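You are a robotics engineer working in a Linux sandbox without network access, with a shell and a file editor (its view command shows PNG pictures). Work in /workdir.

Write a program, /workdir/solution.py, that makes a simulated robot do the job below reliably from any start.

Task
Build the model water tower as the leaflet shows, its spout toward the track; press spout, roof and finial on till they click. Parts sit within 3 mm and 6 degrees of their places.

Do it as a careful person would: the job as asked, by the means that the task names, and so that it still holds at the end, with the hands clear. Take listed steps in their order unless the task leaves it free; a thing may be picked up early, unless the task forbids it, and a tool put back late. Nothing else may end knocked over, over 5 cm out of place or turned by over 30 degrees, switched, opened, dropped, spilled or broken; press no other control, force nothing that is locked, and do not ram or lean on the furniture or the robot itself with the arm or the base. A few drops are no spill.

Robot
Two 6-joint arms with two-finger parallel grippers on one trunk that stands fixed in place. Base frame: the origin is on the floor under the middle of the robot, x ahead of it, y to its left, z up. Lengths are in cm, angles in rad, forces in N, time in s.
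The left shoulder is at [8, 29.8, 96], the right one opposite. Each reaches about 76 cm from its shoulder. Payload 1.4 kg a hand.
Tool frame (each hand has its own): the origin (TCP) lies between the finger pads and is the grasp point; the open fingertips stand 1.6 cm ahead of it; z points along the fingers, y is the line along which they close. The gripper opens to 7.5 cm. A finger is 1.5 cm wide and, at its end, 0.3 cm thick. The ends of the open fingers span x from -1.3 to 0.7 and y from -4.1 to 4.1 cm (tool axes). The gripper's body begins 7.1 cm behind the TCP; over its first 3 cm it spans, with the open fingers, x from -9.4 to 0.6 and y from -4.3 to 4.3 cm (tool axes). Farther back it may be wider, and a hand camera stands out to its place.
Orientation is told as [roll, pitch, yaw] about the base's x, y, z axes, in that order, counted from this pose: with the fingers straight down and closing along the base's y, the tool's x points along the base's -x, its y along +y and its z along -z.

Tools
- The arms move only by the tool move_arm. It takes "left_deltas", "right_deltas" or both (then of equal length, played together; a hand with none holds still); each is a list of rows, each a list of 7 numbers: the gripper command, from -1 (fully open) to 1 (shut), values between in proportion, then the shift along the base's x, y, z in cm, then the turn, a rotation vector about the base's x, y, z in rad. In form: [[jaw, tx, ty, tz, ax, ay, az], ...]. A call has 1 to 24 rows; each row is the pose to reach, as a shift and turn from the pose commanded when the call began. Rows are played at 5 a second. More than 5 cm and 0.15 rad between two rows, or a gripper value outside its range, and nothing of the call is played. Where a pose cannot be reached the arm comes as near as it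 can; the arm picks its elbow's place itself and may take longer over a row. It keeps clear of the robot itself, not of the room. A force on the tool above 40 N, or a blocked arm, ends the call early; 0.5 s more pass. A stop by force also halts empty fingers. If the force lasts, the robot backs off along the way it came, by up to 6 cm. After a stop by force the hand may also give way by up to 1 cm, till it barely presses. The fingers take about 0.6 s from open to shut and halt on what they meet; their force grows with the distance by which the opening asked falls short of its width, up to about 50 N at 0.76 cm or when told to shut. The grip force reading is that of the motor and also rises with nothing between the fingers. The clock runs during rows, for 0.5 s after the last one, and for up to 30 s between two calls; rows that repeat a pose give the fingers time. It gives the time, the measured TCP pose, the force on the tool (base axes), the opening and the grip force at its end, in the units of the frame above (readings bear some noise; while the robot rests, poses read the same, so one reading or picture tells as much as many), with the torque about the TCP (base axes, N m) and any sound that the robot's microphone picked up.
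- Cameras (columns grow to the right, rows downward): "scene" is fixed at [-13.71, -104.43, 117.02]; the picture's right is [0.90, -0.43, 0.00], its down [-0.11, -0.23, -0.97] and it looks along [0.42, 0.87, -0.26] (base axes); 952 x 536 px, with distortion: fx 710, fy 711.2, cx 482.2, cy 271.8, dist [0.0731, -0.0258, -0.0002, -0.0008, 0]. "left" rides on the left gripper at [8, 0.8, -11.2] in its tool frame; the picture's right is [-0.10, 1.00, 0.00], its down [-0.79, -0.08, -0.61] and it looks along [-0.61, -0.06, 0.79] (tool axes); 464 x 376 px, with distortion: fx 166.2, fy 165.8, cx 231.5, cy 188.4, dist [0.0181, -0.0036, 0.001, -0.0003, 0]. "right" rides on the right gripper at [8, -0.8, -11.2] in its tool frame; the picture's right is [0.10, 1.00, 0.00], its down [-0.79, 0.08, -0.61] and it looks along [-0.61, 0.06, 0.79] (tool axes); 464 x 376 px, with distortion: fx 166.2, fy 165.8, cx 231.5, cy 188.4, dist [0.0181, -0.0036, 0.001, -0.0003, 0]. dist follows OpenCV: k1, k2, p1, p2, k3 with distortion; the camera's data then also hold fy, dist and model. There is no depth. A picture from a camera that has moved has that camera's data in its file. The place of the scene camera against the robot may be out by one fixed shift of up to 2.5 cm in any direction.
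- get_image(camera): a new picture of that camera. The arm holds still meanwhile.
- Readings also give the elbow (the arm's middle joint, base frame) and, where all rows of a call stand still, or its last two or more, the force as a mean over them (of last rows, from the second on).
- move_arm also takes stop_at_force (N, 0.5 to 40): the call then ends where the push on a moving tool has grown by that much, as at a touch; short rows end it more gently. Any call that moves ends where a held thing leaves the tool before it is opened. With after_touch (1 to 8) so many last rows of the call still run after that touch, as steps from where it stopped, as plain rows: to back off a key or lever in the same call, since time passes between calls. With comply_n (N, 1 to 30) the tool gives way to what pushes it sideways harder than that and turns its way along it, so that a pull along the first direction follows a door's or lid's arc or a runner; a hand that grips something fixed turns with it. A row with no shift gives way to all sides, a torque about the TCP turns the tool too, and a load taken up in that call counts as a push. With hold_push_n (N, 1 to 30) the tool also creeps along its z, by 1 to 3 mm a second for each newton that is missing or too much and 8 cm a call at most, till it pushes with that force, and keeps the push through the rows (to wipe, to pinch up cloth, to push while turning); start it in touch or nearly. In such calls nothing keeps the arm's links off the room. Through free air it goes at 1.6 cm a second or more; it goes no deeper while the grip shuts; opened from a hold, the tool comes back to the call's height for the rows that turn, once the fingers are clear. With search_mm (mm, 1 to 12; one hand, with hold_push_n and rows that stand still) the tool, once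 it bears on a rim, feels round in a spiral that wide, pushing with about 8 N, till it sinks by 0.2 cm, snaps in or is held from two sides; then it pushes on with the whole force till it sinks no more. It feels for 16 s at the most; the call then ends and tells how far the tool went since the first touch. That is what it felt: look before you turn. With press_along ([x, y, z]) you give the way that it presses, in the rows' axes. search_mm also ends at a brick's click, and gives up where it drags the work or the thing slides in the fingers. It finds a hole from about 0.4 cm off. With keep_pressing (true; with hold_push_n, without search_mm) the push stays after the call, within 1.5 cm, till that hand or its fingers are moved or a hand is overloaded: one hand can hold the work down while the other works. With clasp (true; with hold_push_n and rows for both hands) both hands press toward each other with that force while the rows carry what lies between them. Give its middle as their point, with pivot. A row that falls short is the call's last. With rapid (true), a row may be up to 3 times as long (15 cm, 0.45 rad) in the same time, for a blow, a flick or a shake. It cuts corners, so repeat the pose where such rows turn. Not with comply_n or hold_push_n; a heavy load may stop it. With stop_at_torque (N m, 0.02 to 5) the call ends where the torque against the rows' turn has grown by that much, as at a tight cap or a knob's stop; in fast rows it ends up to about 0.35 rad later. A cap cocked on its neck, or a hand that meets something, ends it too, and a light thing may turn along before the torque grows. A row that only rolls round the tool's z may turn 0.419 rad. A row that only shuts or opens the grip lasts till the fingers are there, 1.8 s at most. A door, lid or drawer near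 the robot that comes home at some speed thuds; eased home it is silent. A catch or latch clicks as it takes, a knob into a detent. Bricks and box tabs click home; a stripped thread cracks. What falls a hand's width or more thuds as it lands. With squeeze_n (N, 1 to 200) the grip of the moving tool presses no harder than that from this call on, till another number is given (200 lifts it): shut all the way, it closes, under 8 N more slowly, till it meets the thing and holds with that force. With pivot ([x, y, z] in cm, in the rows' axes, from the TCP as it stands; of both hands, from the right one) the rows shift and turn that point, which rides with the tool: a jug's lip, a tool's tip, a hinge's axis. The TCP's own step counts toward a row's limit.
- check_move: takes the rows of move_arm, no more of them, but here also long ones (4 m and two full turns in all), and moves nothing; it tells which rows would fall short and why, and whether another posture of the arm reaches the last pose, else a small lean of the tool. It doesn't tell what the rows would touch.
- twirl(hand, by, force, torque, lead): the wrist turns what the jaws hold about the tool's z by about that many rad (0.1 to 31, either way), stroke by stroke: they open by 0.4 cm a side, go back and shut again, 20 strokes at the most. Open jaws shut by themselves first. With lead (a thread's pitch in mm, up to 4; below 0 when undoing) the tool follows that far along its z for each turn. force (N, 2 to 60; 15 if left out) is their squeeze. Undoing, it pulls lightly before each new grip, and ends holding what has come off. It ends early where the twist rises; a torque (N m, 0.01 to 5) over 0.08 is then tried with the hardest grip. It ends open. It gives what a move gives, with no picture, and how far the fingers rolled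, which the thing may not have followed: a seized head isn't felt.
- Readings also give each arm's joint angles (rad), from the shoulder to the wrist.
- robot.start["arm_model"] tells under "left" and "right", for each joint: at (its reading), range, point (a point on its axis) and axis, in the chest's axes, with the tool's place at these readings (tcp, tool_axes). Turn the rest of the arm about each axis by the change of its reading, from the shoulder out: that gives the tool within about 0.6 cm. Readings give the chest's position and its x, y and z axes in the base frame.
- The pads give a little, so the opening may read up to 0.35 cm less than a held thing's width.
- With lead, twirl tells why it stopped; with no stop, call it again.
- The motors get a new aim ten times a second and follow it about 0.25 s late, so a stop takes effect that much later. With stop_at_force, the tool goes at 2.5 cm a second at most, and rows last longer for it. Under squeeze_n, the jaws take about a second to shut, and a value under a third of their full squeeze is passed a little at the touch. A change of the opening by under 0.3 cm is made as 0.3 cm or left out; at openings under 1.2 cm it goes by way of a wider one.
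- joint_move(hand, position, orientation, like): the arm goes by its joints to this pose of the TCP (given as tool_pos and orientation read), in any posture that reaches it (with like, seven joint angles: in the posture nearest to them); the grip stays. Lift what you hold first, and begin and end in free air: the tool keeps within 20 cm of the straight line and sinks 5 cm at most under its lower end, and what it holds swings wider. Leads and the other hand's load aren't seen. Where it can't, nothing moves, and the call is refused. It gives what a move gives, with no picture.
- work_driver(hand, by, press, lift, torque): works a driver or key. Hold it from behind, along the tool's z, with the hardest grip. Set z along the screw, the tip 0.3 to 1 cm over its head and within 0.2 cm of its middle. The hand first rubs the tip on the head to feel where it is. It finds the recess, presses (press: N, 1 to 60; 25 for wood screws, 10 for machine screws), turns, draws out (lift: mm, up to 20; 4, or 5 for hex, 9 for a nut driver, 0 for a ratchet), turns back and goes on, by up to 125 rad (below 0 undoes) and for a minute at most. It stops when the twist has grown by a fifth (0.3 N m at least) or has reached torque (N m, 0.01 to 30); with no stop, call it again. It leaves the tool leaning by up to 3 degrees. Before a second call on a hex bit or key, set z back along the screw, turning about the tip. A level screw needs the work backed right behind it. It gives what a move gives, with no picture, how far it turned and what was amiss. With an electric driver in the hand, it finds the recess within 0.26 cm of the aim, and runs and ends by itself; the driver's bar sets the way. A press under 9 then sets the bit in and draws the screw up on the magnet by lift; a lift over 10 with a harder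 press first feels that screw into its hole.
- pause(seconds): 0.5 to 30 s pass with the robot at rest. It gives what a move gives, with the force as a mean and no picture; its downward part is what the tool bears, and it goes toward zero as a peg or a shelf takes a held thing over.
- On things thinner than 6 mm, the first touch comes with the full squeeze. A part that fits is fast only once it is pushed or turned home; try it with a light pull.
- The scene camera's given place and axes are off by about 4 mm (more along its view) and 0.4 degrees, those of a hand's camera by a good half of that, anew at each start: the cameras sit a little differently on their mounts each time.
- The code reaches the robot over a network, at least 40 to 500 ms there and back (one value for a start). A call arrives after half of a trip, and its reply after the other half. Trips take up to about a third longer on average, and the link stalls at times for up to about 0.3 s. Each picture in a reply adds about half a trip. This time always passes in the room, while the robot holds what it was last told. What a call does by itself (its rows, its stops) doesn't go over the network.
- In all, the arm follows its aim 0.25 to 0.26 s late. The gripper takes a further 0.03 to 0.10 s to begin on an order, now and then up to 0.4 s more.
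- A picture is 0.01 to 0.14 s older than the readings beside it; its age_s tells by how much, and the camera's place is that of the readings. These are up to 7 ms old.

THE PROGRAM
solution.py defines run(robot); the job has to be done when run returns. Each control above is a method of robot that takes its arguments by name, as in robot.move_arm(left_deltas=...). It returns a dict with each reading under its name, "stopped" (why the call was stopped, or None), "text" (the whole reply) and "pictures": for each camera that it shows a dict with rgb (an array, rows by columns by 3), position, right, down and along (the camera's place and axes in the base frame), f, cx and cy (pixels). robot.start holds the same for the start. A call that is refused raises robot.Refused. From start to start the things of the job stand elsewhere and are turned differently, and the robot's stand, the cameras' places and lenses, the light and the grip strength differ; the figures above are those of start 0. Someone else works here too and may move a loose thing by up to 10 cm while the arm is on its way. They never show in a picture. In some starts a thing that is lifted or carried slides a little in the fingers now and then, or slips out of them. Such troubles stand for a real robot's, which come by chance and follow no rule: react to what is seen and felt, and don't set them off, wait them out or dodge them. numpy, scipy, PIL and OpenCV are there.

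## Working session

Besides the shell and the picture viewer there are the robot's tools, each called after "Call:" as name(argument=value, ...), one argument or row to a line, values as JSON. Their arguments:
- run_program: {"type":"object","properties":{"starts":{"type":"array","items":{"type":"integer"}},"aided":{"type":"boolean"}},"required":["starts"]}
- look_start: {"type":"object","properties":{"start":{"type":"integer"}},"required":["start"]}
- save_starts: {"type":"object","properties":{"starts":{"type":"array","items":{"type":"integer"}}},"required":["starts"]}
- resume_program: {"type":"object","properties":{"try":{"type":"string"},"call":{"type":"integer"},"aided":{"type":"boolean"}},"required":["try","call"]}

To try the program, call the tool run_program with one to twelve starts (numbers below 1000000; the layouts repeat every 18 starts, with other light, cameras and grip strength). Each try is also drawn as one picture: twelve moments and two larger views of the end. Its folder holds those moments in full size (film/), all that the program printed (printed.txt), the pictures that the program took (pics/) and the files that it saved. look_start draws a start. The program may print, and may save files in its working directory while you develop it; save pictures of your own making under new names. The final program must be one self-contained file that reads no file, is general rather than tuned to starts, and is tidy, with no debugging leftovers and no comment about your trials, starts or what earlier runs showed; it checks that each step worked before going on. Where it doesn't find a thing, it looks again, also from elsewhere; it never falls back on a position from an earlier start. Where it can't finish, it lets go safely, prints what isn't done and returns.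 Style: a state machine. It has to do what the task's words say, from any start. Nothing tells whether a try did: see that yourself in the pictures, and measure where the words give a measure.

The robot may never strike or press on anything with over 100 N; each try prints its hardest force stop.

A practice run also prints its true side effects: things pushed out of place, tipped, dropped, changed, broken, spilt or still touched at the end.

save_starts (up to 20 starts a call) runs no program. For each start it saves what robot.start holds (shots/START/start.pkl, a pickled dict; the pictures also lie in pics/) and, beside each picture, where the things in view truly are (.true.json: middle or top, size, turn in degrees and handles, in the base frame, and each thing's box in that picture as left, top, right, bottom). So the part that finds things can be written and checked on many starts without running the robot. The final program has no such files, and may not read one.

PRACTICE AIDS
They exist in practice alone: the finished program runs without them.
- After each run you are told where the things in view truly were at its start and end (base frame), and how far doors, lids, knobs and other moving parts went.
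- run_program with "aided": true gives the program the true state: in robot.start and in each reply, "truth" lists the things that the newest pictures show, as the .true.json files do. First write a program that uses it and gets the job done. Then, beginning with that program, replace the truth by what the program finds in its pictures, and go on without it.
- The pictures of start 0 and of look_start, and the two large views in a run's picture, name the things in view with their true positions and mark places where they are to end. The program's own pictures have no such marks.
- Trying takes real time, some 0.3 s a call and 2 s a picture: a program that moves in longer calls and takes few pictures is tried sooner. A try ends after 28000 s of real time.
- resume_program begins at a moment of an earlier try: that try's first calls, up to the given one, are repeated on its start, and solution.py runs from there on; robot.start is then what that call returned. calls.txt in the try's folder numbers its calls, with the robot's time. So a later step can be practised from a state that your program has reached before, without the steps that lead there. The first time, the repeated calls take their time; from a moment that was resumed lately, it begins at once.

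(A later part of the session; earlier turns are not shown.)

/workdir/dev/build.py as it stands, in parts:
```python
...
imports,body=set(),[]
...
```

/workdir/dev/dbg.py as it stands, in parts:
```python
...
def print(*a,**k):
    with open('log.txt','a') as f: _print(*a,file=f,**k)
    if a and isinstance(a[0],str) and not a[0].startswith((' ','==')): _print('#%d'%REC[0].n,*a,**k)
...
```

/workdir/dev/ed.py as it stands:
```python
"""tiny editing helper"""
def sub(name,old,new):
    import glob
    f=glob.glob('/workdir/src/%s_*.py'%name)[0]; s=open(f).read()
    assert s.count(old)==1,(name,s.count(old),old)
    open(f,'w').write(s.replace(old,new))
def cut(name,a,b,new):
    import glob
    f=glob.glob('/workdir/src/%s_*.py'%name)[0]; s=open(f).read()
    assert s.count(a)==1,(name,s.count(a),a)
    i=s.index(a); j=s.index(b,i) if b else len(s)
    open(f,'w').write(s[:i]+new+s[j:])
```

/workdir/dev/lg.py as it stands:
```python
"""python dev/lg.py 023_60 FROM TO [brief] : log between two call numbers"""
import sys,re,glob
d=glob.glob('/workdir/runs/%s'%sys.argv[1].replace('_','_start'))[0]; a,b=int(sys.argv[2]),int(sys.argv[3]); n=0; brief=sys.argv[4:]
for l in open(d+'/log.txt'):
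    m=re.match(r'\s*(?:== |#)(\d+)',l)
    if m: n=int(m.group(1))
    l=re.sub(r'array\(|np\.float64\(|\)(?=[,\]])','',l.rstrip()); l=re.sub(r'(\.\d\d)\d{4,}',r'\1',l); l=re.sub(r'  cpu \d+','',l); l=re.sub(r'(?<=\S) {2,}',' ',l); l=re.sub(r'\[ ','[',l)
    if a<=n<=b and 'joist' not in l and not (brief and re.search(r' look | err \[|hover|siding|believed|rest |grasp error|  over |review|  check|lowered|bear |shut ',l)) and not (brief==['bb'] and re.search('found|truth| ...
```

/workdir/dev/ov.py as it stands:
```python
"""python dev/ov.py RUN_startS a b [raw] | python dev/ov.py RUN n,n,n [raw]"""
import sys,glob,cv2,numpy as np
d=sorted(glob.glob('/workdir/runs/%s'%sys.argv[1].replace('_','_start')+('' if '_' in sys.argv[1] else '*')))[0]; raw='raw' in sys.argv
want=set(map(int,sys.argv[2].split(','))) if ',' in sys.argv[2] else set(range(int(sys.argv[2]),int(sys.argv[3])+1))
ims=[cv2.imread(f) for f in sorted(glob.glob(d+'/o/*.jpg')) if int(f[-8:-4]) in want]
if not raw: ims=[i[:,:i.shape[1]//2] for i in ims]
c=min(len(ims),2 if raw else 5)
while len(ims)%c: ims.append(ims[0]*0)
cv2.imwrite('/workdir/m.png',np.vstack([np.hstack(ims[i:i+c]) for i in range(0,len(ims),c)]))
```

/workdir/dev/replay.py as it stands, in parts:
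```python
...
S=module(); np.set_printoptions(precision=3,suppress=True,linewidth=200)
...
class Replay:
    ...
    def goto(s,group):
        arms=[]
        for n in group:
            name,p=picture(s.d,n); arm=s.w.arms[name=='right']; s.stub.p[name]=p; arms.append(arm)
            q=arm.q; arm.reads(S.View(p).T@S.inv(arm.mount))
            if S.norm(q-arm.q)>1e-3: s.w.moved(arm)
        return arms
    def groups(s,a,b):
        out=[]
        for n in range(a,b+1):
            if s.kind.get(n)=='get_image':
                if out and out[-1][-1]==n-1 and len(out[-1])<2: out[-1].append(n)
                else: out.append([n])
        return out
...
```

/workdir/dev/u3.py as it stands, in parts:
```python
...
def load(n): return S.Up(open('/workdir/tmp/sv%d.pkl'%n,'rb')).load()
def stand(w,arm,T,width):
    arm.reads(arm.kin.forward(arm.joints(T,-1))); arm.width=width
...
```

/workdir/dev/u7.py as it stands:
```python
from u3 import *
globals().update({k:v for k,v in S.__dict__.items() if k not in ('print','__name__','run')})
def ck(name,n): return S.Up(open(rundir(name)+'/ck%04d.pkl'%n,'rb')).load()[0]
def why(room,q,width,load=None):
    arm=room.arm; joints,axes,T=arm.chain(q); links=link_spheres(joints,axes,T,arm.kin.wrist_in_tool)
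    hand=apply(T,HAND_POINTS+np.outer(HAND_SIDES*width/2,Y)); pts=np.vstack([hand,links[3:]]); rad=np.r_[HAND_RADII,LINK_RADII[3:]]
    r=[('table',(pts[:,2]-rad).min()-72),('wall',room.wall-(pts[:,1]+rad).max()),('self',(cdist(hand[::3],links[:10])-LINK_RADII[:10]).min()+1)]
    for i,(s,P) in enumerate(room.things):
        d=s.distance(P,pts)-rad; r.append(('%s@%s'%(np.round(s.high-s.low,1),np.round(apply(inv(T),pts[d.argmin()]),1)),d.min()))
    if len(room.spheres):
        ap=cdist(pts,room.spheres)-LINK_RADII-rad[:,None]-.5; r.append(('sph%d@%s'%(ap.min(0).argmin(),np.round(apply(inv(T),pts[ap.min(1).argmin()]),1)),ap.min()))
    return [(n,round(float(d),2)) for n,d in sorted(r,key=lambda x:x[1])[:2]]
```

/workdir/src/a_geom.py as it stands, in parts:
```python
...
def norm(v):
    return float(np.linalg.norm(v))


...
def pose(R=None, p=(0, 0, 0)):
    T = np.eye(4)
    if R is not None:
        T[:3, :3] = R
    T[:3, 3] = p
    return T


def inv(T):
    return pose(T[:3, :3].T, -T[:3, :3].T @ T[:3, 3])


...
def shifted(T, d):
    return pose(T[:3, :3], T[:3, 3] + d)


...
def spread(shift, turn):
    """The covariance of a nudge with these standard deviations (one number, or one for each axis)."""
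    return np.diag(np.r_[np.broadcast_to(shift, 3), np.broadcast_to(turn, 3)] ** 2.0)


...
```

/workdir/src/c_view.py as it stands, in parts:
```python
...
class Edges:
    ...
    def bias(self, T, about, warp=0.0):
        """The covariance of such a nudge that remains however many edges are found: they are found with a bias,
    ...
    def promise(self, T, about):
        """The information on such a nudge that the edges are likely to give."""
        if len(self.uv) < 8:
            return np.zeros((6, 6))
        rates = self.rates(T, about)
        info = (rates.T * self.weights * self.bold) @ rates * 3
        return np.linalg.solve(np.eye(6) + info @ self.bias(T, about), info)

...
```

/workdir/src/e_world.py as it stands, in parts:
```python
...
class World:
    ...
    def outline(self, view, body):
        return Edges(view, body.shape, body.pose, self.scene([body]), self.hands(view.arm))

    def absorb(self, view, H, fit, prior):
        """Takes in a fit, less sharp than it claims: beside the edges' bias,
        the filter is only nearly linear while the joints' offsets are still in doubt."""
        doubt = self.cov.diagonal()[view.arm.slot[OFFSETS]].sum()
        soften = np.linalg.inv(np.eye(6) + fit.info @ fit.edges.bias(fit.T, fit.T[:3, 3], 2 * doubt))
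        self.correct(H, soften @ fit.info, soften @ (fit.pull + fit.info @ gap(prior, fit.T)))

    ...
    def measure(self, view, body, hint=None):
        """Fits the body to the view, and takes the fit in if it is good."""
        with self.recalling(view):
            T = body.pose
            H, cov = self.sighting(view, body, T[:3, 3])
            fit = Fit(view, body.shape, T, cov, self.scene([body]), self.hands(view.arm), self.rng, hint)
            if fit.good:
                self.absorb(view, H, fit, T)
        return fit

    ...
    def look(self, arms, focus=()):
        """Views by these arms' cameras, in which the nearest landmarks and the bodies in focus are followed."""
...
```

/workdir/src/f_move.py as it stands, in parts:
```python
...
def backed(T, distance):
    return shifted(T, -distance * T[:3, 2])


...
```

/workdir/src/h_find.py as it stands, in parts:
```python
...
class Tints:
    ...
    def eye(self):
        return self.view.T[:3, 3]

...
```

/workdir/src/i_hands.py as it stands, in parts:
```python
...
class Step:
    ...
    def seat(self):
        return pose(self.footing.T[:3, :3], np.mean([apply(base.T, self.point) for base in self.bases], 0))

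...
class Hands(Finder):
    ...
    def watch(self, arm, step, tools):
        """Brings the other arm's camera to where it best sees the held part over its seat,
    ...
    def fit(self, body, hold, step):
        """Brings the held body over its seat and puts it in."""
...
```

```bash
cd /workdir; python dev/lg.py 035_118 462 545 | cut -c1-150
```

```text
== 462 CHECK roof
   #463 look l foo[0.63/185] tre[0.73/178] atform[0.58/68] tank[0.56/53] roof[0.76/62]
   #464 look r foo[0.57/239] tre[0.67/46] atform[0.50/52] tank[0.63/45] roof[0.75/63]
         roof err [-0. -0.04 -0.19] y-23 t0
  check [0.028 0.03 -0.053 -0.002 0.003 -0. ] lean 0.06
== 464 CHOOSE roof
      truth [52. 1.4 87.2] (-57.0, 0) est [52.07 1.387 87.023] 41 0
== 464 INSPECT finial
   #467 look l tan[0.88/39] foo[0.77/32]
   #469 look l tan[0.77/168] foo[0.78/93]
      believed (33, 'finial', [35.472, 15.431, 72.716], [0.515, -0.856, 0.042], '0.47/31 0.67/33')
      found 33 finial [35.472 15.431 72.716] [0.515 -0.856 0.042] 0.47/31 0.67/33
      found 33 finial [35.384 15.339 72.769] [0.52 -0.853 0.041] 0.46/31 0.67/33
      rest finial [-0.001 -0.002 -0.078 0.067 -0.03 0. ] 5.30
== 469 PLAN finial
      truth [35.4 15.4 72.6] (-149.0, 90) est [35.461 15.435 72.657] 31 89
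   plan [('left', [35.4, 15.9, 73.8], [-0.1 , -0.08, -0.99], 1.3, 3.0, ('left', [51.8, 2.6, 89.1], [0.2 , -0.98, -0. ], 1.3, 3.0] 5.74
== 469 TAKE finial
   #471 look l tan[0.81/77] finial[0.54/25]
         finial err [-0.01 -0. 0.04] y-115 t90
   #473 look l tan[0.85/74] foo[!0.61/4] finial[0.56/26]
         finial err [-0.01 -0.01 0.05] y-115 t90
   #475 look l tan[0.83/69] foo[0.55/10] finial[0.41/28]
         finial err [-0.02 -0.02 0.05] y-115 t90
  grasp error [-0.11 -0.167 0.003 -0.007 0.002 -0.002]
   #477 look l tan[0.82/68] foo[0.55/12] finial[0.51/28]
         finial err [-0.03 -0.02 0.05] y-115 t90
  grasp error [-0.09 -0.112 0.012 -0.008 0.002 -0.001]
      miss [0.136 0.322 0.044 0.019 -0.005 0. ]
   #479 look l tan[0.82/67] foo[0.58/13] finial[0.49/28]
         finial err [-0.03 -0.02 0.05] y-115 t90
  grasp error [-0.069 -0.081 0.011 -0.007 0.002 -0. ]
  shut 1.21 1.3 [0.4 0.5 0.1]
   #483 look l tan[0.87/69] foo[!0.73/3] finial[0.58/19]
         finial err [0.02 -0.15 -0.19] y64 t90
== 483 PLAN finial
   plan [('left', [35.2, 15.7, 76.1], [-0.1 , -0.1 , -0.99], 1.21, None, ('left', [50.9, 1.2, 89. ], [0.98, 0.2 , 0.03], 1.21, 2.91] 1.87
== 483 FIT finial
   #487 look l roof[0.75/44] finial[0.69/18]
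         finial err [0.25 0.02 0.2 ] y59 t0
   #490 look r foo[0.64/121] tre[0.61/99] roof[0.66/39] finial[!0.91/5]
   #491 look l roof[0.88/51] finial[0.71/18]
         finial err [0.27 0.02 0.24] y59 t1
   #493 look r foo[0.64/120] tre[0.60/98] roof[0.63/37] finial[!0.81/5]
   #494 look l roof[0.91/50] finial[0.70/18]
         finial err [0.26 -0.01 0.19] y59 t1
   #496 look r foo[0.65/116] tre[0.59/98] roof[0.67/35] finial[!0.87/4]
   #497 look l roof[0.77/54] finial[0.57/16]
         finial err [0.34 0.24 0.19] y58 t1
   #499 look r foo[0.66/116] tre[0.60/98] roof[0.66/35] finial[!0.92/4]
   #500 look l roof[0.78/57] finial[0.59/16]
         finial err [0.41 0.14 0.18] y59 t1
  hover [0. 0.] [0.017 -0.001 0.791 0.001 -0.004 -0. ]
     over 0.15 sunk -0.24 [-1. 1.8 2.5]
     over 0.4 sunk -0.26 [-1.2 1.3 3.8]
     over 0.7 sunk -0.18 [-0.9 1. 5.2]
   #505 look r foo[0.65/112] tre[0.58/98] roof[0.67/35] finial[!0.90/4]
   #506 look l roof[0.76/59] finial[0.58/16]
         finial err [0.4 0.2 0.16] y59 t1
  hover [-0.04 -0.08] [-0.095 -0.138 0.767 0.001 0. -0. ]
     over 0.15 sunk -0.23 [-1.4 2. 3.3]
     over 0.4 sunk -0.21 [-0.7 0.1 4.1]
     over 0.7 sunk -0.20 [-2.1 2. 4.8]
   #511 look r foo[0.65/117] tre[0.61/98] roof[0.66/36] finial[!0.89/3]
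   #512 look l roof[0.80/47] finial[0.56/15]
         finial err [0.33 0.16 0.17] y59 t1
  hover [0.04 0.12] [0.029 0.101 0.775 -0.001 -0.001 -0. ]
     over 0.15 sunk -0.23 [-1.4 1.5 3.7]
     over 0.4 sunk -0.20 [-1.9 1. 3.7]
     over 0.7 sunk -0.19 [-1.3 2. 5.5]
   #517 look r foo[0.66/111] tre[0.62/98] roof[0.68/37] finial[!0.91/4]
   #518 look l roof[0.80/44] finial[0.58/15]
         finial err [0.27 0.19 0.15] y59 t1
  hover [0.04 -0.08] [-0.051 -0.09 0.761 -0.002 0. -0. ]
     over 0.15 sunk -0.24 [-1.9 2.3 3.7]
     over 0.4 sunk -0.21 [-1.7 1.6 4. ]
     over 0.7 sunk -0.17 [-0.8 1.2 5.5]
   #524 look r foo[0.69/115] tre[0.59/96] roof[0.72/39] finial[!0.71/3]
   #525 look l roof[0.91/47] finial[0.69/18]
         finial err [0.24 0.1 0.23] y59 t1
   #527 look r foo[0.70/114] tre[0.59/97] roof[0.72/39] finial[!0.79/4]
   #528 look l roof[0.92/48] finial[0.69/18]
         finial err [0.32 0.12 0.19] y59 t1
   #530 look r foo[0.66/110] tre[0.59/97] roof[0.63/36] finial[!0.92/5]
   #531 look l roof[0.83/46] finial[0.54/18]
         finial err [0.33 0.15 0.2 ] y59 t2
   #533 look r foo[0.67/110] tre[0.60/97] roof[0.62/34] finial[!0.86/4 s10]
   #534 look l roof[0.77/52] finial[0.51/15]
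         finial err [0.31 0.23 0.27] y59 t2
  hover [0.12 -0.04] [0.21 -0.034 0.773 -0.007 -0.006 0. ]
     over 0.15 sunk -0.29 [-1.9 1.9 3.5]
     over 0.4 sunk -0.26 [-2.1 1.5 4.7]
     over 0.7 sunk -0.24 [-1.9 2.4 4.6]
   #539 look r foo[0.68/112] tre[0.58/97] roof[0.68/37] finial[!0.91/4]
   #540 look l roof[0.82/44] finial[0.56/15]
         finial err [0.29 0.14 0.19] y59 t2
  hover [-0.04 0.12] [-0.027 0.072 0.798 -0.003 0.002 -0. ]
     over 0.15 sunk -0.27 [-0.8 1.3 4.8]
     over 0.4 sunk -0.24 [-1.5 2.1 4.9]
     over 0.7 sunk -0.14 [-2.7 2.1 6.1]
   #545 look r foo[0.67/114] tre[0.58/97] roof[0.67/37] finial[!0.89/4]
```

```bash
cd /workdir; ls runs/035_start118/o | awk -F. '$1>=490 && $1<=560' | tr '\n' ' '; python dev/ov.py 035_118 497,498,529,530,560,561
```

```text
0490.jpg 0491.jpg 0493.jpg 0494.jpg 0496.jpg 0497.jpg 0499.jpg 0500.jpg 0505.jpg 0506.jpg 0511.jpg 0512.jpg 0517.jpg 0518.jpg 0524.jpg 0525.jpg 0527.jpg 0528.jpg 0530.jpg 0531.jpg 0533.jpg 0534.jpg 0539.jpg 0540.jpg 0545.jpg 0546.jpg 0551.jpg 0552.jpg 0558.jpg 0559.jpg 
```

```bash
cd /workdir; python dev/ov.py 035_118 483,499,500,530,531,559
```

```text
(no output)
```

View /workdir/m.png

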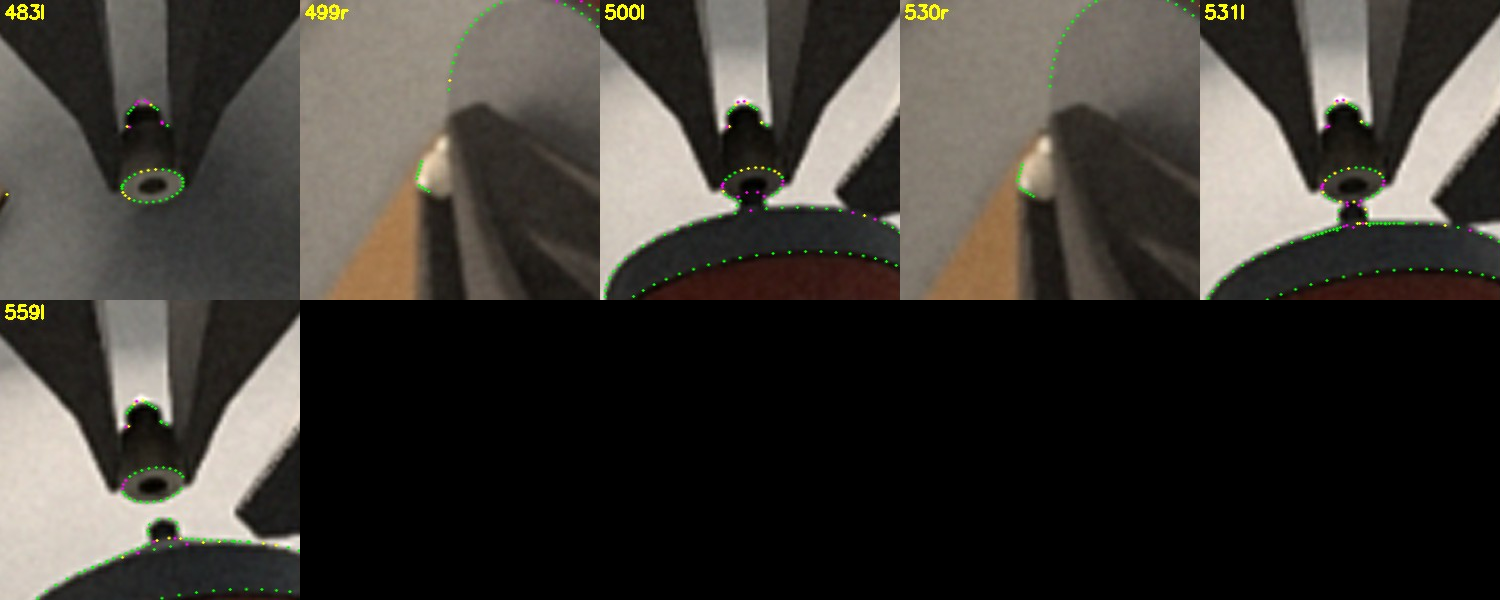

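```bash
cd /workdir; sed -n 58,260p src/c_view.py
```

```text
    def inside(self, uv, border=3):
        return ((uv > border) & (uv < self.size - 1 - border)).all(-1)

    def pixel_rates(self, points, normals):
        """How many pixels each point's picture moves along its 2-D normal for a shift of 1 cm."""
        uv = self.project(points)
        return np.stack([((self.project(points + 0.01 * a) - uv) * normals).sum(-1) for a in (X, Y, Z)], -1) / 0.01


def cast_scene(scene, eye, rays):
    """The first hit of each ray among (shape, pose) pairs, the table or the walls."""
    down = rays[:, 2] < -0.25
    depth = np.where(down, (TABLE_Z - 0.6 - eye[2]) / np.minimum(rays[:, 2], -0.25), 500.0)
    colour = np.where(down[:, None], TABLE_GREY, np.nan)
    normal = np.tile(Z, (len(rays), 1))
    for shape, T in scene:
        d, c, n = shape.cast(T, eye, rays)
        first = d < depth
        depth[first], colour[first], normal[first] = d[first], c[first], n[first]
    return depth, colour, normal


def shaded(colour, normal):
    return colour * (0.5 + 0.5 * np.maximum(normal[:, 2:], -0.3))


class Edges:
    """The edges of a shape that a view should show, with the step in colour expected across each.
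    Their weights are low for creases that hardly show and where an edge of the background could pass for them,
    and are shared among edges that crowd in the picture."""

    def __init__(self, view, shape, T, scene=(), blockers=()):
        eye = view.T[:3, 3]
        local, tangents, weights = shape.outline(apply(inv(T), eye))
        points = apply(T, local)
        uv = view.project(points)
        along = (view.project(points + 0.02 * tangents @ T[:3, :3].T) - uv) / 0.02
        reach = np.linalg.norm(points - eye, axis=1)
        keep = view.inside(uv) & (np.linalg.norm(along, axis=1) > 0.2 * view.focal[0] / reach)
        keep &= (reach > 2.5) & (weights > 0)
        rays, slack = unit(points - eye), 0.06 + 0.004 * reach
        keep[keep] = shape.cast(T, eye, rays[keep])[0] > (reach - slack)[keep]
        for other, place in scene:
            keep[keep] = other.cast(place, eye, rays[keep])[0] > (reach - slack - 0.1)[keep]
        for other, place, grow in blockers:
            keep[keep] = other.cast(place, eye, rays[keep], grow)[0] > (reach - slack - 1.6 * grow)[keep]
        normals = unit(along[keep] @ [[0, 1], [-1, 0]])
        everything = [(shape, T)] + list(scene) + [b[:2] for b in blockers]
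        sides = np.vstack([uv[keep] + 0.7 * normals, uv[keep] - 0.7 * normals])
        depth, colour, facing = cast_scene(everything, eye, view.rays(sides))
        n = len(normals)
        lit = shaded(colour, facing)
        step, level = lit[:n] - lit[n:], (lit[:n] + lit[n:]).mean(1) / 2
        same = (colour[:n] == colour[n:]).all(1)
        crease = (facing[:n] * facing[n:]).sum(1) < 0.8
        real = ~same | crease | (np.abs(depth[:n] - depth[n:]) > 1.0)
        strength = np.nan_to_num(np.linalg.norm(step, axis=1) / (1.73 * level), nan=0.2)
        self.sure = (np.clip((strength - 0.2) / 0.25, 0, 1) * np.where(same, 0.8, 1.0))[real]
        self.bold = np.minimum(0.2 + 2 * strength, 1)[real]
        self.step = unit(np.nan_to_num(step))[real]
        hue = np.nan_to_num(unit(colour[:n]) - unit(colour[n:]))[real]
        self.hue = unit(hue) * np.clip(np.linalg.norm(hue, axis=1, keepdims=True) / 0.12 - 0.3, 0, 1)
        self.view, self.local, self.uv, self.normals = view, local[keep][real], uv[keep][real], normals[real]
        faint = np.clip((level / 120) ** 2, 0.15, 1) * (0.15 + 1.2 * np.minimum(strength, 0.3))
        behind = shaded(*cast_scene(scene, eye, view.rays(uv[keep] + [[[2.5]], [[-2.5]]] * normals).reshape(-1, 3))[1:])
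        rival = np.nan_to_num(behind[:n] - behind[n:])[real]
        rival = np.maximum((rival * self.step).sum(1), (1 - self.sure) * np.linalg.norm(rival, axis=1))
        rival *= ~same[real] / (np.linalg.norm(np.nan_to_num(step[real], nan=40), axis=1) + 15)
        weights = (weights[keep] * np.where(same, faint, 1.0))[real] / (1 + (rival / 0.4) ** 4)
        self.weights = weights ** 2 / (np.exp(-0.5 * cdist(self.uv, self.uv, "sqeuclidean")) @ weights)

    def rates(self, T, about):
        """How many pixels each edge moves along its normal for a nudge of the pose T about a point."""
        points = apply(T, self.local)
        rates = self.view.pixel_rates(points, self.normals)
        return np.hstack([rates, np.cross(points - about, rates)])

    def bias(self, T, about, warp=0.0):
        """The covariance of such a nudge that remains however many edges are found: they are found with a bias,
        which tells most in depth. warp is an angle by which the view as a whole may be off."""
        points = apply(T, self.local)
        middle, size = points.mean(0), 2 * math.sqrt(self.uv.var(0).sum()) + 0.1
        ray = middle - self.view.T[:3, 3]
        cov = spread(0.09 * norm(ray) / self.view.focal[0], 0.25 / size) + spread(warp * norm(ray), warp)
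        cov[:3, :3] += np.outer(ray, ray) * (0.3 / size) ** 2
        return carry(about - middle) @ cov @ carry(about - middle).T

    def promise(self, T, about):
        """The information on such a nudge that the edges are likely to give."""
        if len(self.uv) < 8:
            return np.zeros((6, 6))
        rates = self.rates(T, about)
        info = (rates.T * self.weights * self.bold) @ rates * 3
        return np.linalg.solve(np.eye(6) + info @ self.bias(T, about), info)

    def response(self, uv):
        """How much the picture looks like each edge at the pixels uv (edge by candidate by 2), in grey levels."""
        view, n = self.view, self.normals[:, None]
        du, dv = lookup(view.du, uv, cv2.INTER_CUBIC), lookup(view.dv, uv, cv2.INTER_CUBIC)
        across = du * n[..., :1] + dv * n[..., 1:]
        askew = np.linalg.norm(dv * n[..., :1] - du * n[..., 1:], axis=-1)
        size = np.linalg.norm(across, axis=-1)
        signed = (across * self.step[:, None]).sum(-1)
        tone = unit(lookup(view.smooth, uv))
        tint = ((across - tone * (across * tone).sum(-1, keepdims=True)) * self.hue[:, None]).sum(-1)
        sure = self.sure[:, None]
        value = sure * np.maximum(signed, 0.15 * size) + (1 - sure) * size + 1.5 * tint
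        return np.maximum(value, 0) * size ** 2 / (size ** 2 + 2 * askew ** 2 + 1e-6) / 1.73

    def peaks(self, T, span):
        """The response's summits along each edge's normal, at half pixels within the span:
        their offsets (to a fraction of a pixel) and how clear each is (0 to 1)."""
        offsets = np.arange(-span - 0.5, span + 0.6, 0.5)
        where = self.view.project(apply(T, self.local))[:, None] + offsets[:, None] * self.normals[:, None]
        response = self.response(where) * self.view.inside(where, 1)
        left, mid, right = response[:, :-2], response[:, 1:-1], response[:, 2:]
        top = (mid >= left) & (mid > right)
        fine = offsets[1:-1] + 0.25 * (left - right) / np.minimum(left + right - 2 * mid, -1e-6) * top
        clear = mid ** 2 / (mid ** 2 + (3.0 * self.view.grain + 1.0) ** 2)
        return fine, top * clear * (mid / (response.max(1, keepdims=True) + 1e-6)) ** 0.25


def search_pose(outlines, T, cov, rng, tries=1500):
    """The pose within the spread cov at which the edges of these views agree best with their pictures,
    found by sampling and narrowing."""
    root = np.linalg.cholesky(cov + 1e-12 * np.eye(6))
    rates = np.vstack([edges.rates(T, T[:3, 3]) for edges in outlines]) @ root
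    blur = float(np.percentile(np.linalg.norm(rates, axis=1), 80)) if len(rates) > 7 else 0
    if blur < 0.7:
        return T
    span = min(30, math.ceil(3 * blur + 2))
    clear = np.vstack([edges.peaks(T, span)[1] for edges in outlines]).astype(np.float32)
    weights = np.concatenate([edges.weights for edges in outlines])
    pick = np.argsort(-weights * rng.uniform(0.3, 1, len(weights)))[:250]
    clear, rates, weights = clear[pick], rates[pick], weights[pick] / weights[pick].sum()
    rows, best = np.arange(len(pick))[:, None], rng.normal(size=(tries, 6)) * 1.2
    best[0] = 0
    width = max(0.7, blur / 4)
    while True:
        reach = int(4 * width) + 1
        kernel = np.exp(-0.5 * (np.arange(-reach, reach + 1) / (2 * width)) ** 2)
        padded = np.pad(clear, ((0, 0), (reach, reach)))
        table = np.max([k * padded[:, i:i + clear.shape[1]] for i, k in enumerate(kernel)], axis=0)
        table = np.pad(table - table.mean(1, keepdims=True), ((0, 0), (1, 1)))
        step = np.linalg.cholesky(np.linalg.inv(np.eye(6) * 2 + (rates.T * weights) @ rates * 3 / width ** 2))
        for _ in range(3):
            index = np.clip(np.rint((rates @ best.T + span) * 2).astype(int) + 1, 0, table.shape[1] - 1)
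            score = weights @ table[rows, index] - 0.004 * (best ** 2).sum(1)
            elite = best[np.argsort(-score)[:tries // 12]]
            best = np.vstack([elite] + [elite + rng.normal(size=elite.shape) @ step.T for _ in range(7)])
        if width <= 0.7:
            return nudged(T, root @ best[0])
        width = max(0.7, width / 1.8)


class Fit:
    """A shape's pose fitted to one view, given the pose prior with the spread cov.
    A hint is a pose and a spread about it, to which the search is confined.

    info and pull give the picture's own evidence about a nudge d of T: 0.5 d' info d - pull' d is its cost.
    count is the weight of the edges in sight, match the share of it that was found,
    surprise the squared distance of T from the prior in standard deviations.
    """

    def __init__(self, view, shape, prior, cov, scene, blockers, rng, hint=None):
        self.T, self.match, self.count, self.surprise = hint[0] if hint else prior, 0.0, 0.0, 0.0
        edges = Edges(view, shape, self.T, scene, blockers)
        hold = np.linalg.inv(cov + 1e-12 * np.eye(6))
        self.T = search_pose([edges], self.T, np.linalg.inv(hold + np.linalg.inv(hint[1])) if hint else cov, rng)
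        for widths in ((1.5, 1.0), (0.8, 0.6, 0.5, 0.5)):
            if len(edges.uv) and np.abs(view.project(apply(self.T, edges.local)) - edges.uv).max() > 0.7:
                edges = Edges(view, shape, self.T, scene, blockers)
            if len(edges.uv) < 8:
                return
            (fine, clear), rates = edges.peaks(self.T, 3.5), edges.rates(self.T, self.T[:3, 3])
            rows, d, away = np.arange(len(fine)), np.zeros(6), gap(prior, self.T)
            for width in np.repeat(widths, 2):
                trust = clear / (1 + ((fine - (rates @ d)[:, None]) / width) ** 2 / 2) ** 2
                chosen = trust.argmax(1)
                found, w = fine[rows, chosen], trust[rows, chosen] * edges.weights / 0.4 ** 2
                self.info = (rates.T * w) @ rates
                d = np.linalg.solve(self.info + hold, rates.T @ (w * found) - hold @ away)
            self.T, self.pull = nudged(self.T, d), rates.T @ (w * (found - rates @ d))
        self.edges, self.trust = edges, trust[rows, chosen]
        self.count = float(edges.weights.sum())
        self.match = float(edges.weights @ self.trust) / self.count / shape.clarity
        self.surprise = float(gap(prior, self.T) @ hold @ gap(prior, self.T))

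    @property
    def good(self):
        return self.count > 6 and self.match > 0.4 and self.surprise < 40

    @property
    def worth(self):
        """How much the picture speaks for the fit, beyond what edges are met by chance."""
        return self.count * (self.match - 0.3) - 0.25 * self.surprise


def overall(fits):
    """The share of the edges in sight that all these fits found."""
    return sum(fit.count * fit.match for fit in fits) / (sum(fit.count for fit in fits) + 1e-6)
```

```bash
cd /workdir/dev && export OMP_NUM_THREADS=1 && cat > v12.py <<'E'
"""python v12.py RUN CALL ... : watcher chosen at a FIT checkpoint"""
from u7 import *
def show(name,n):
    w=ck(name,n); st,hold,b=w.step,w.hold,w.body; arm=hold.arm
    tool=lambda s: shifted(st.seat,s*Z)@hold.twin@inv(b.T)
    got=[]; w.travel=lambda a,T,o=None: got.append((a,T)); w.park=lambda a: got.append((a,None))
    T=tool(st.mouth+.3); stand(w,arm,T,arm.width); w.watch(arm,st,[T,backed(tool(0),3.5)])
    o,P=got[0]
    if P is None: print(name,n,b.name,'PARK'); return
    stand(w,o,P,7.5); eye=o.camera[:3,3]-st.seat[:3,3]; out=[]
    for a in (arm,o):
        v=copy.copy(a.lens); v.T=a.camera; v.arm=a
        out.append([round(float(w.outline(v,x).weights.sum()),1) for x in [b]+st.anchors])
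    info=sum(w.promise(e,e.camera,b,st.anchors,b.pose[:3,3]) for e in w.arms)
    print(name,n,b.name,'eye',eye.round(0),out,'sd',np.sqrt(np.linalg.inv(info+np.linalg.inv(spread(.2,.05))).diagonal()[:3]).round(3))
if __name__=='__main__':
    a=sys.argv[1:]
    for name,n in zip(a[::2],a[1::2]): show(name,int(n))
E
A="035_118 483 034_23 460 034_59 542 035_121 536 035_108 570 035_116 645 035_121 601 034_12 685 035_109 256 035_116 305"; python v12.py $A; python - <<'E'
from ed import *
sub('c','''        if len(self.uv) < 8:
            return np.zeros((6, 6))
        rates = self.rates(T, about)
        info = (rates.T * self.weights * self.bold) @ rates * 3
        return np.linalg.solve(np.eye(6) + info @ self.bias(T, about), info)
''','''        enough = min((self.weights.sum() - FEWEST_EDGES) / 4 + 0.25, 1)
        if len(self.uv) < 8 or enough <= 0:
            return np.zeros((6, 6))
        rates = self.rates(T, about)
        info = (rates.T * self.weights * self.bold) @ rates * 3
        return enough * np.linalg.solve(np.eye(6) + info @ self.bias(T, about), info)
''')
sub('c','self.count > 6 and','self.count > FEWEST_EDGES and')
E
sed -n 1,14p ../src/c_view.py
```

```text
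035_118 483 finial eye [ -4. -10.  13.] [[15.5, 46.2, 0.0], [5.3, 35.3, 110.2]] sd [0.061 0.059 0.043]
034_23 460 finial eye [ -6. -15.  19.] [[15.4, 43.2, 0.0], [4.6, 23.8, 81.4]] sd [0.07  0.069 0.06 ]
034_59 542 finial eye [ -0. -21.  25.] [[16.1, 45.5, 0.0], [4.1, 26.1, 129.3]] sd [0.075 0.049 0.059]
035_121 536 finial eye [  5. -13.   9.] [[15.1, 52.1, 174.1], [11.1, 64.8, 38.9]] sd [0.044 0.049 0.027]
035_108 570 ladder eye [-15. -15.  14.] [[84.9, 132.2], [16.7, 210.2]] sd [0.024 0.079 0.028]
035_116 645 ladder eye [ -6. -15.  20.] [[74.6, 135.4], [33.8, 218.8]] sd [0.029 0.058 0.027]
035_121 601 ladder eye [ -6. -15.  20.] [[81.6, 135.3], [76.3, 195.6]] sd [0.022 0.053 0.025]
034_12 685 ladder eye [ -8. -20.  25.] [[72.5, 117.2], [27.3, 197.3]] sd [0.022 0.099 0.024]
035_109 256 spout eye [-8. -8. 13.] [[23.0, 40.5, 21.2], [45.6, 132.8, 175.0]] sd [0.034 0.038 0.043]
035_116 305 spout eye [-11.  -0.  13.] [[55.9, 100.1, 130.2], [36.4, 70.0, 223.6]] sd [0.027 0.033 0.021]
from b_shape import *
from scipy.spatial.distance import cdist

# ----------------------------------------------------------------------------
# Pictures, and the fit of a shape's edges to them
# ----------------------------------------------------------------------------
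TABLE_Z = 72.0
TABLE_GREY = np.array([150.0, 150.0, 150.0])


def lookup(image, uv, how=cv2.INTER_LINEAR):
    flat = uv.reshape(-1, 2).astype(np.float32)
    grid = np.pad(flat, ((0, -len(flat) % 256 or 256), (0, 0))).reshape(-1, 256, 2)
    out = cv2.remap(image, grid, None, how, borderMode=cv2.BORDER_REPLICATE)
```

```bash
cd /workdir/dev && export OMP_NUM_THREADS=1 && python - <<'E'
from ed import *
sub('c','''TABLE_GREY = np.array([150.0, 150.0, 150.0])
''','''TABLE_GREY = np.array([150.0, 150.0, 150.0])
FEWEST_EDGES = 6
''')
E
sed -n 1,12p replay.py; A="035_118 483 034_23 460 034_59 542 035_121 536 035_108 570 035_116 645 035_121 601 034_12 685 035_109 256 035_116 305"; time python v12.py $A
```

```text
"""Replays the looks of a run from a checkpoint with the present src.  from replay import *"""
import sys,os,glob,json,re,subprocess,types,builtins
import numpy as np, cv2
def module():
    out='/workdir/tmp/sol_%d.py'%os.getpid()
    subprocess.run(['python','/workdir/dev/build.py','out='+out],check=True)
    m=types.ModuleType('solution'); src=open(out).read(); os.remove(out); sys.modules['solution']=m
    exec(compile(src,'sol','exec'),m.__dict__); m.print=builtins.print; m.World.look=m._look
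    return m
S=module(); np.set_printoptions(precision=3,suppress=True,linewidth=200)
def rundir(name): return sorted(glob.glob('/workdir/runs/%s'%name.replace('_','_start')))[0]
IDX={}
035_118 483 finial eye [ -0. -17.  20.] [[15.5, 46.2, 0.0], [5.7, 26.3, 101.0]] sd [0.099 0.078 0.075]
034_23 460 finial eye [  0. -21.  24.] [[15.4, 43.2, 0.0], [4.5, 21.3, 93.6]] sd [0.168 0.098 0.12 ]
034_59 542 finial eye [ -0. -21.  25.] [[16.1, 45.5, 0.0], [4.1, 26.1, 129.3]] sd [0.149 0.065 0.103]
035_121 536 finial eye [  5. -13.   9.] [[15.1, 52.1, 174.1], [11.1, 64.8, 38.9]] sd [0.044 0.049 0.027]
035_108 570 ladder eye [-15. -15.  14.] [[84.9, 132.2], [16.7, 210.2]] sd [0.024 0.079 0.028]
035_116 645 ladder eye [ -6. -15.  20.] [[74.6, 135.4], [33.8, 218.8]] sd [0.029 0.058 0.027]
035_121 601 ladder eye [ -6. -15.  20.] [[81.6, 135.3], [76.3, 195.6]] sd [0.022 0.053 0.025]
034_12 685 ladder eye [ -8. -20.  25.] [[72.5, 117.2], [27.3, 197.3]] sd [0.022 0.099 0.024]
035_109 256 spout eye [-8. -8. 13.] [[23.0, 40.5, 21.2], [45.6, 132.8, 175.0]] sd [0.034 0.038 0.043]
035_116 305 spout eye [-11.  -0.  13.] [[55.9, 100.1, 130.2], [36.4, 70.0, 223.6]] sd [0.027 0.033 0.021]
real	0m5.449s
user	0m5.162s
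sys	0m0.276s
```

```bash
cd /workdir/dev && sed -n 12,80p replay.py
```

```text
IDX={}
def picture(d,n):
    if d not in IDX:
        fs=sorted((x for x in glob.glob(d+'/pics/*.json') if 'true' not in x and '/000_' not in x),key=lambda x:int(os.path.basename(x).split('_')[0]))
        ns=[int(l.split()[0]) for l in open(d+'/calls.txt') if 'get_image' in l]
        IDX[d]=dict(zip(ns[::-1],fs[::-1]))
    f=[IDX[d][n]]
    p=json.load(open(f[0])); p['rgb']=cv2.imread(f[0][:-4]+'png')[...,::-1].copy()
    return f[0].split('_')[-1][:-5],p
class Stub:
    def get_image(s,camera): return {'pictures':{camera:s.p[camera]}}
class Replay:
    def __init__(s,name,call):
        s.d=rundir(name); s.n=call
        s.w,s.state=S.Up(open(s.d+'/ck%04d.pkl'%call,'rb')).load()
        s.kind={int(l.split()[0]):l.split()[-1] for l in open(s.d+'/calls.txt')}
        s.stub=Stub(); s.stub.p={}
        for a in s.w.arms:
            a.robot=s.stub
            if not hasattr(a,'rested'): a.rested=a.q
            if not hasattr(a,'lens'):
                p=json.load(open(s.d+'/pics/000_%s.json'%a.name)); p['rgb']=np.zeros((376,464,3)); a.lens=S.View(p)
    def goto(s,group):
        arms=[]
        for n in group:
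            name,p=picture(s.d,n); arm=s.w.arms[name=='right']; s.stub.p[name]=p; arms.append(arm)
            q=arm.q; arm.reads(S.View(p).T@S.inv(arm.mount))
            if S.norm(q-arm.q)>1e-3: s.w.moved(arm)
        return arms
    def groups(s,a,b):
        out=[]
        for n in range(a,b+1):
            if s.kind.get(n)=='get_image':
                if out and out[-1][-1]==n-1 and len(out[-1])<2: out[-1].append(n)
                else: out.append([n])
        return out
fits_text=S.fits_text
def sheet(ims,c,name='/workdir/m.png'):
    ims=list(ims)
    while len(ims)%c: ims.append(ims[0]*0)
    cv2.imwrite(name,np.vstack([np.hstack(ims[i:i+c]) for i in range(0,len(ims),c)])[...,::-1])
```

```bash
cd /workdir/dev && export OMP_NUM_THREADS=1 && cat > v13.py <<'E'
"""python v13.py RUN CALL END : replays the looks of a FIT; error of the held body against its base"""
from replay import *
import pickle
def truth(d):
    f=open(d+'/truth.pkl','rb'); T=[]
    while 1:
        try: T.append(pickle.load(f))
        except EOFError: return T
def go(name,a,b):
    r=Replay(name,a); w=r.w; T=truth(r.d); out=[]
    for g in r.groups(a+1,b):
        arms=r.goto(g); w.look(arms,[w.footing]+w.step.bases+[w.body])
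        tr={}
        for n,now in T:
            if n<=g[-1]: tr.update(now)
        e=lambda x:x.centre-min((t[0] for t in tr[x.name]),key=lambda c:S.norm(c-x.centre))
        out.append(e(w.body)-e(w.step.base))
    return np.array(out)
if __name__=='__main__':
  for name,a,b in (('035_118',483,560),('034_23',460,535),('034_59',542,585),('035_118',625,648),('034_12',558,577),('035_108',570,600),('035_121',601,640)):
    o=go(name,a,b); print(name,a,'first',o[3:6].mean(0).round(2),'later',o[6:].mean(0).round(2) if len(o)>6 else '')
E
python v13.py; python - <<'E'
from ed import *
sub('e','''            if fit.good:
                self.absorb(view, H, fit, T)
''','''            if fit.good or body.holder and fit.count > 3 and fit.match > 0.7 and fit.surprise < 15:
                self.absorb(view, H, fit, T)
''')
E
python v13.py
```

```text
035_118 483 first [0.34 0.08 0.36] later [0.41 0.08 0.41]
034_23 460 first [0.17 0.07 0.29] later [0.27 0.09 0.37]
034_59 542 first [0.09 0.01 0.22] later [0.11 0.02 0.2 ]
035_118 625 first [-0.09 -0.11  0.25] later 
034_12 558 first [ 0.1  -0.08  0.13] later 
035_108 570 first [0.03 0.28 0.09] later 
035_121 601 first [0.01 0.03 0.06] later [0.07 0.06 0.06]
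035_118 483 first [0.09 0.06 0.21] later [0.07 0.05 0.2 ]
034_23 460 first [0.07 0.03 0.23] later [0.09 0.02 0.23]
034_59 542 first [0.09 0.01 0.22] later [0.11 0.02 0.2 ]
035_118 625 first [-0.09 -0.11  0.25] later 
034_12 558 first [ 0.1  -0.08  0.13] later 
035_108 570 first [0.03 0.28 0.09] later 
035_121 601 first [0.01 0.03 0.06] later [0.07 0.06 0.06]
```

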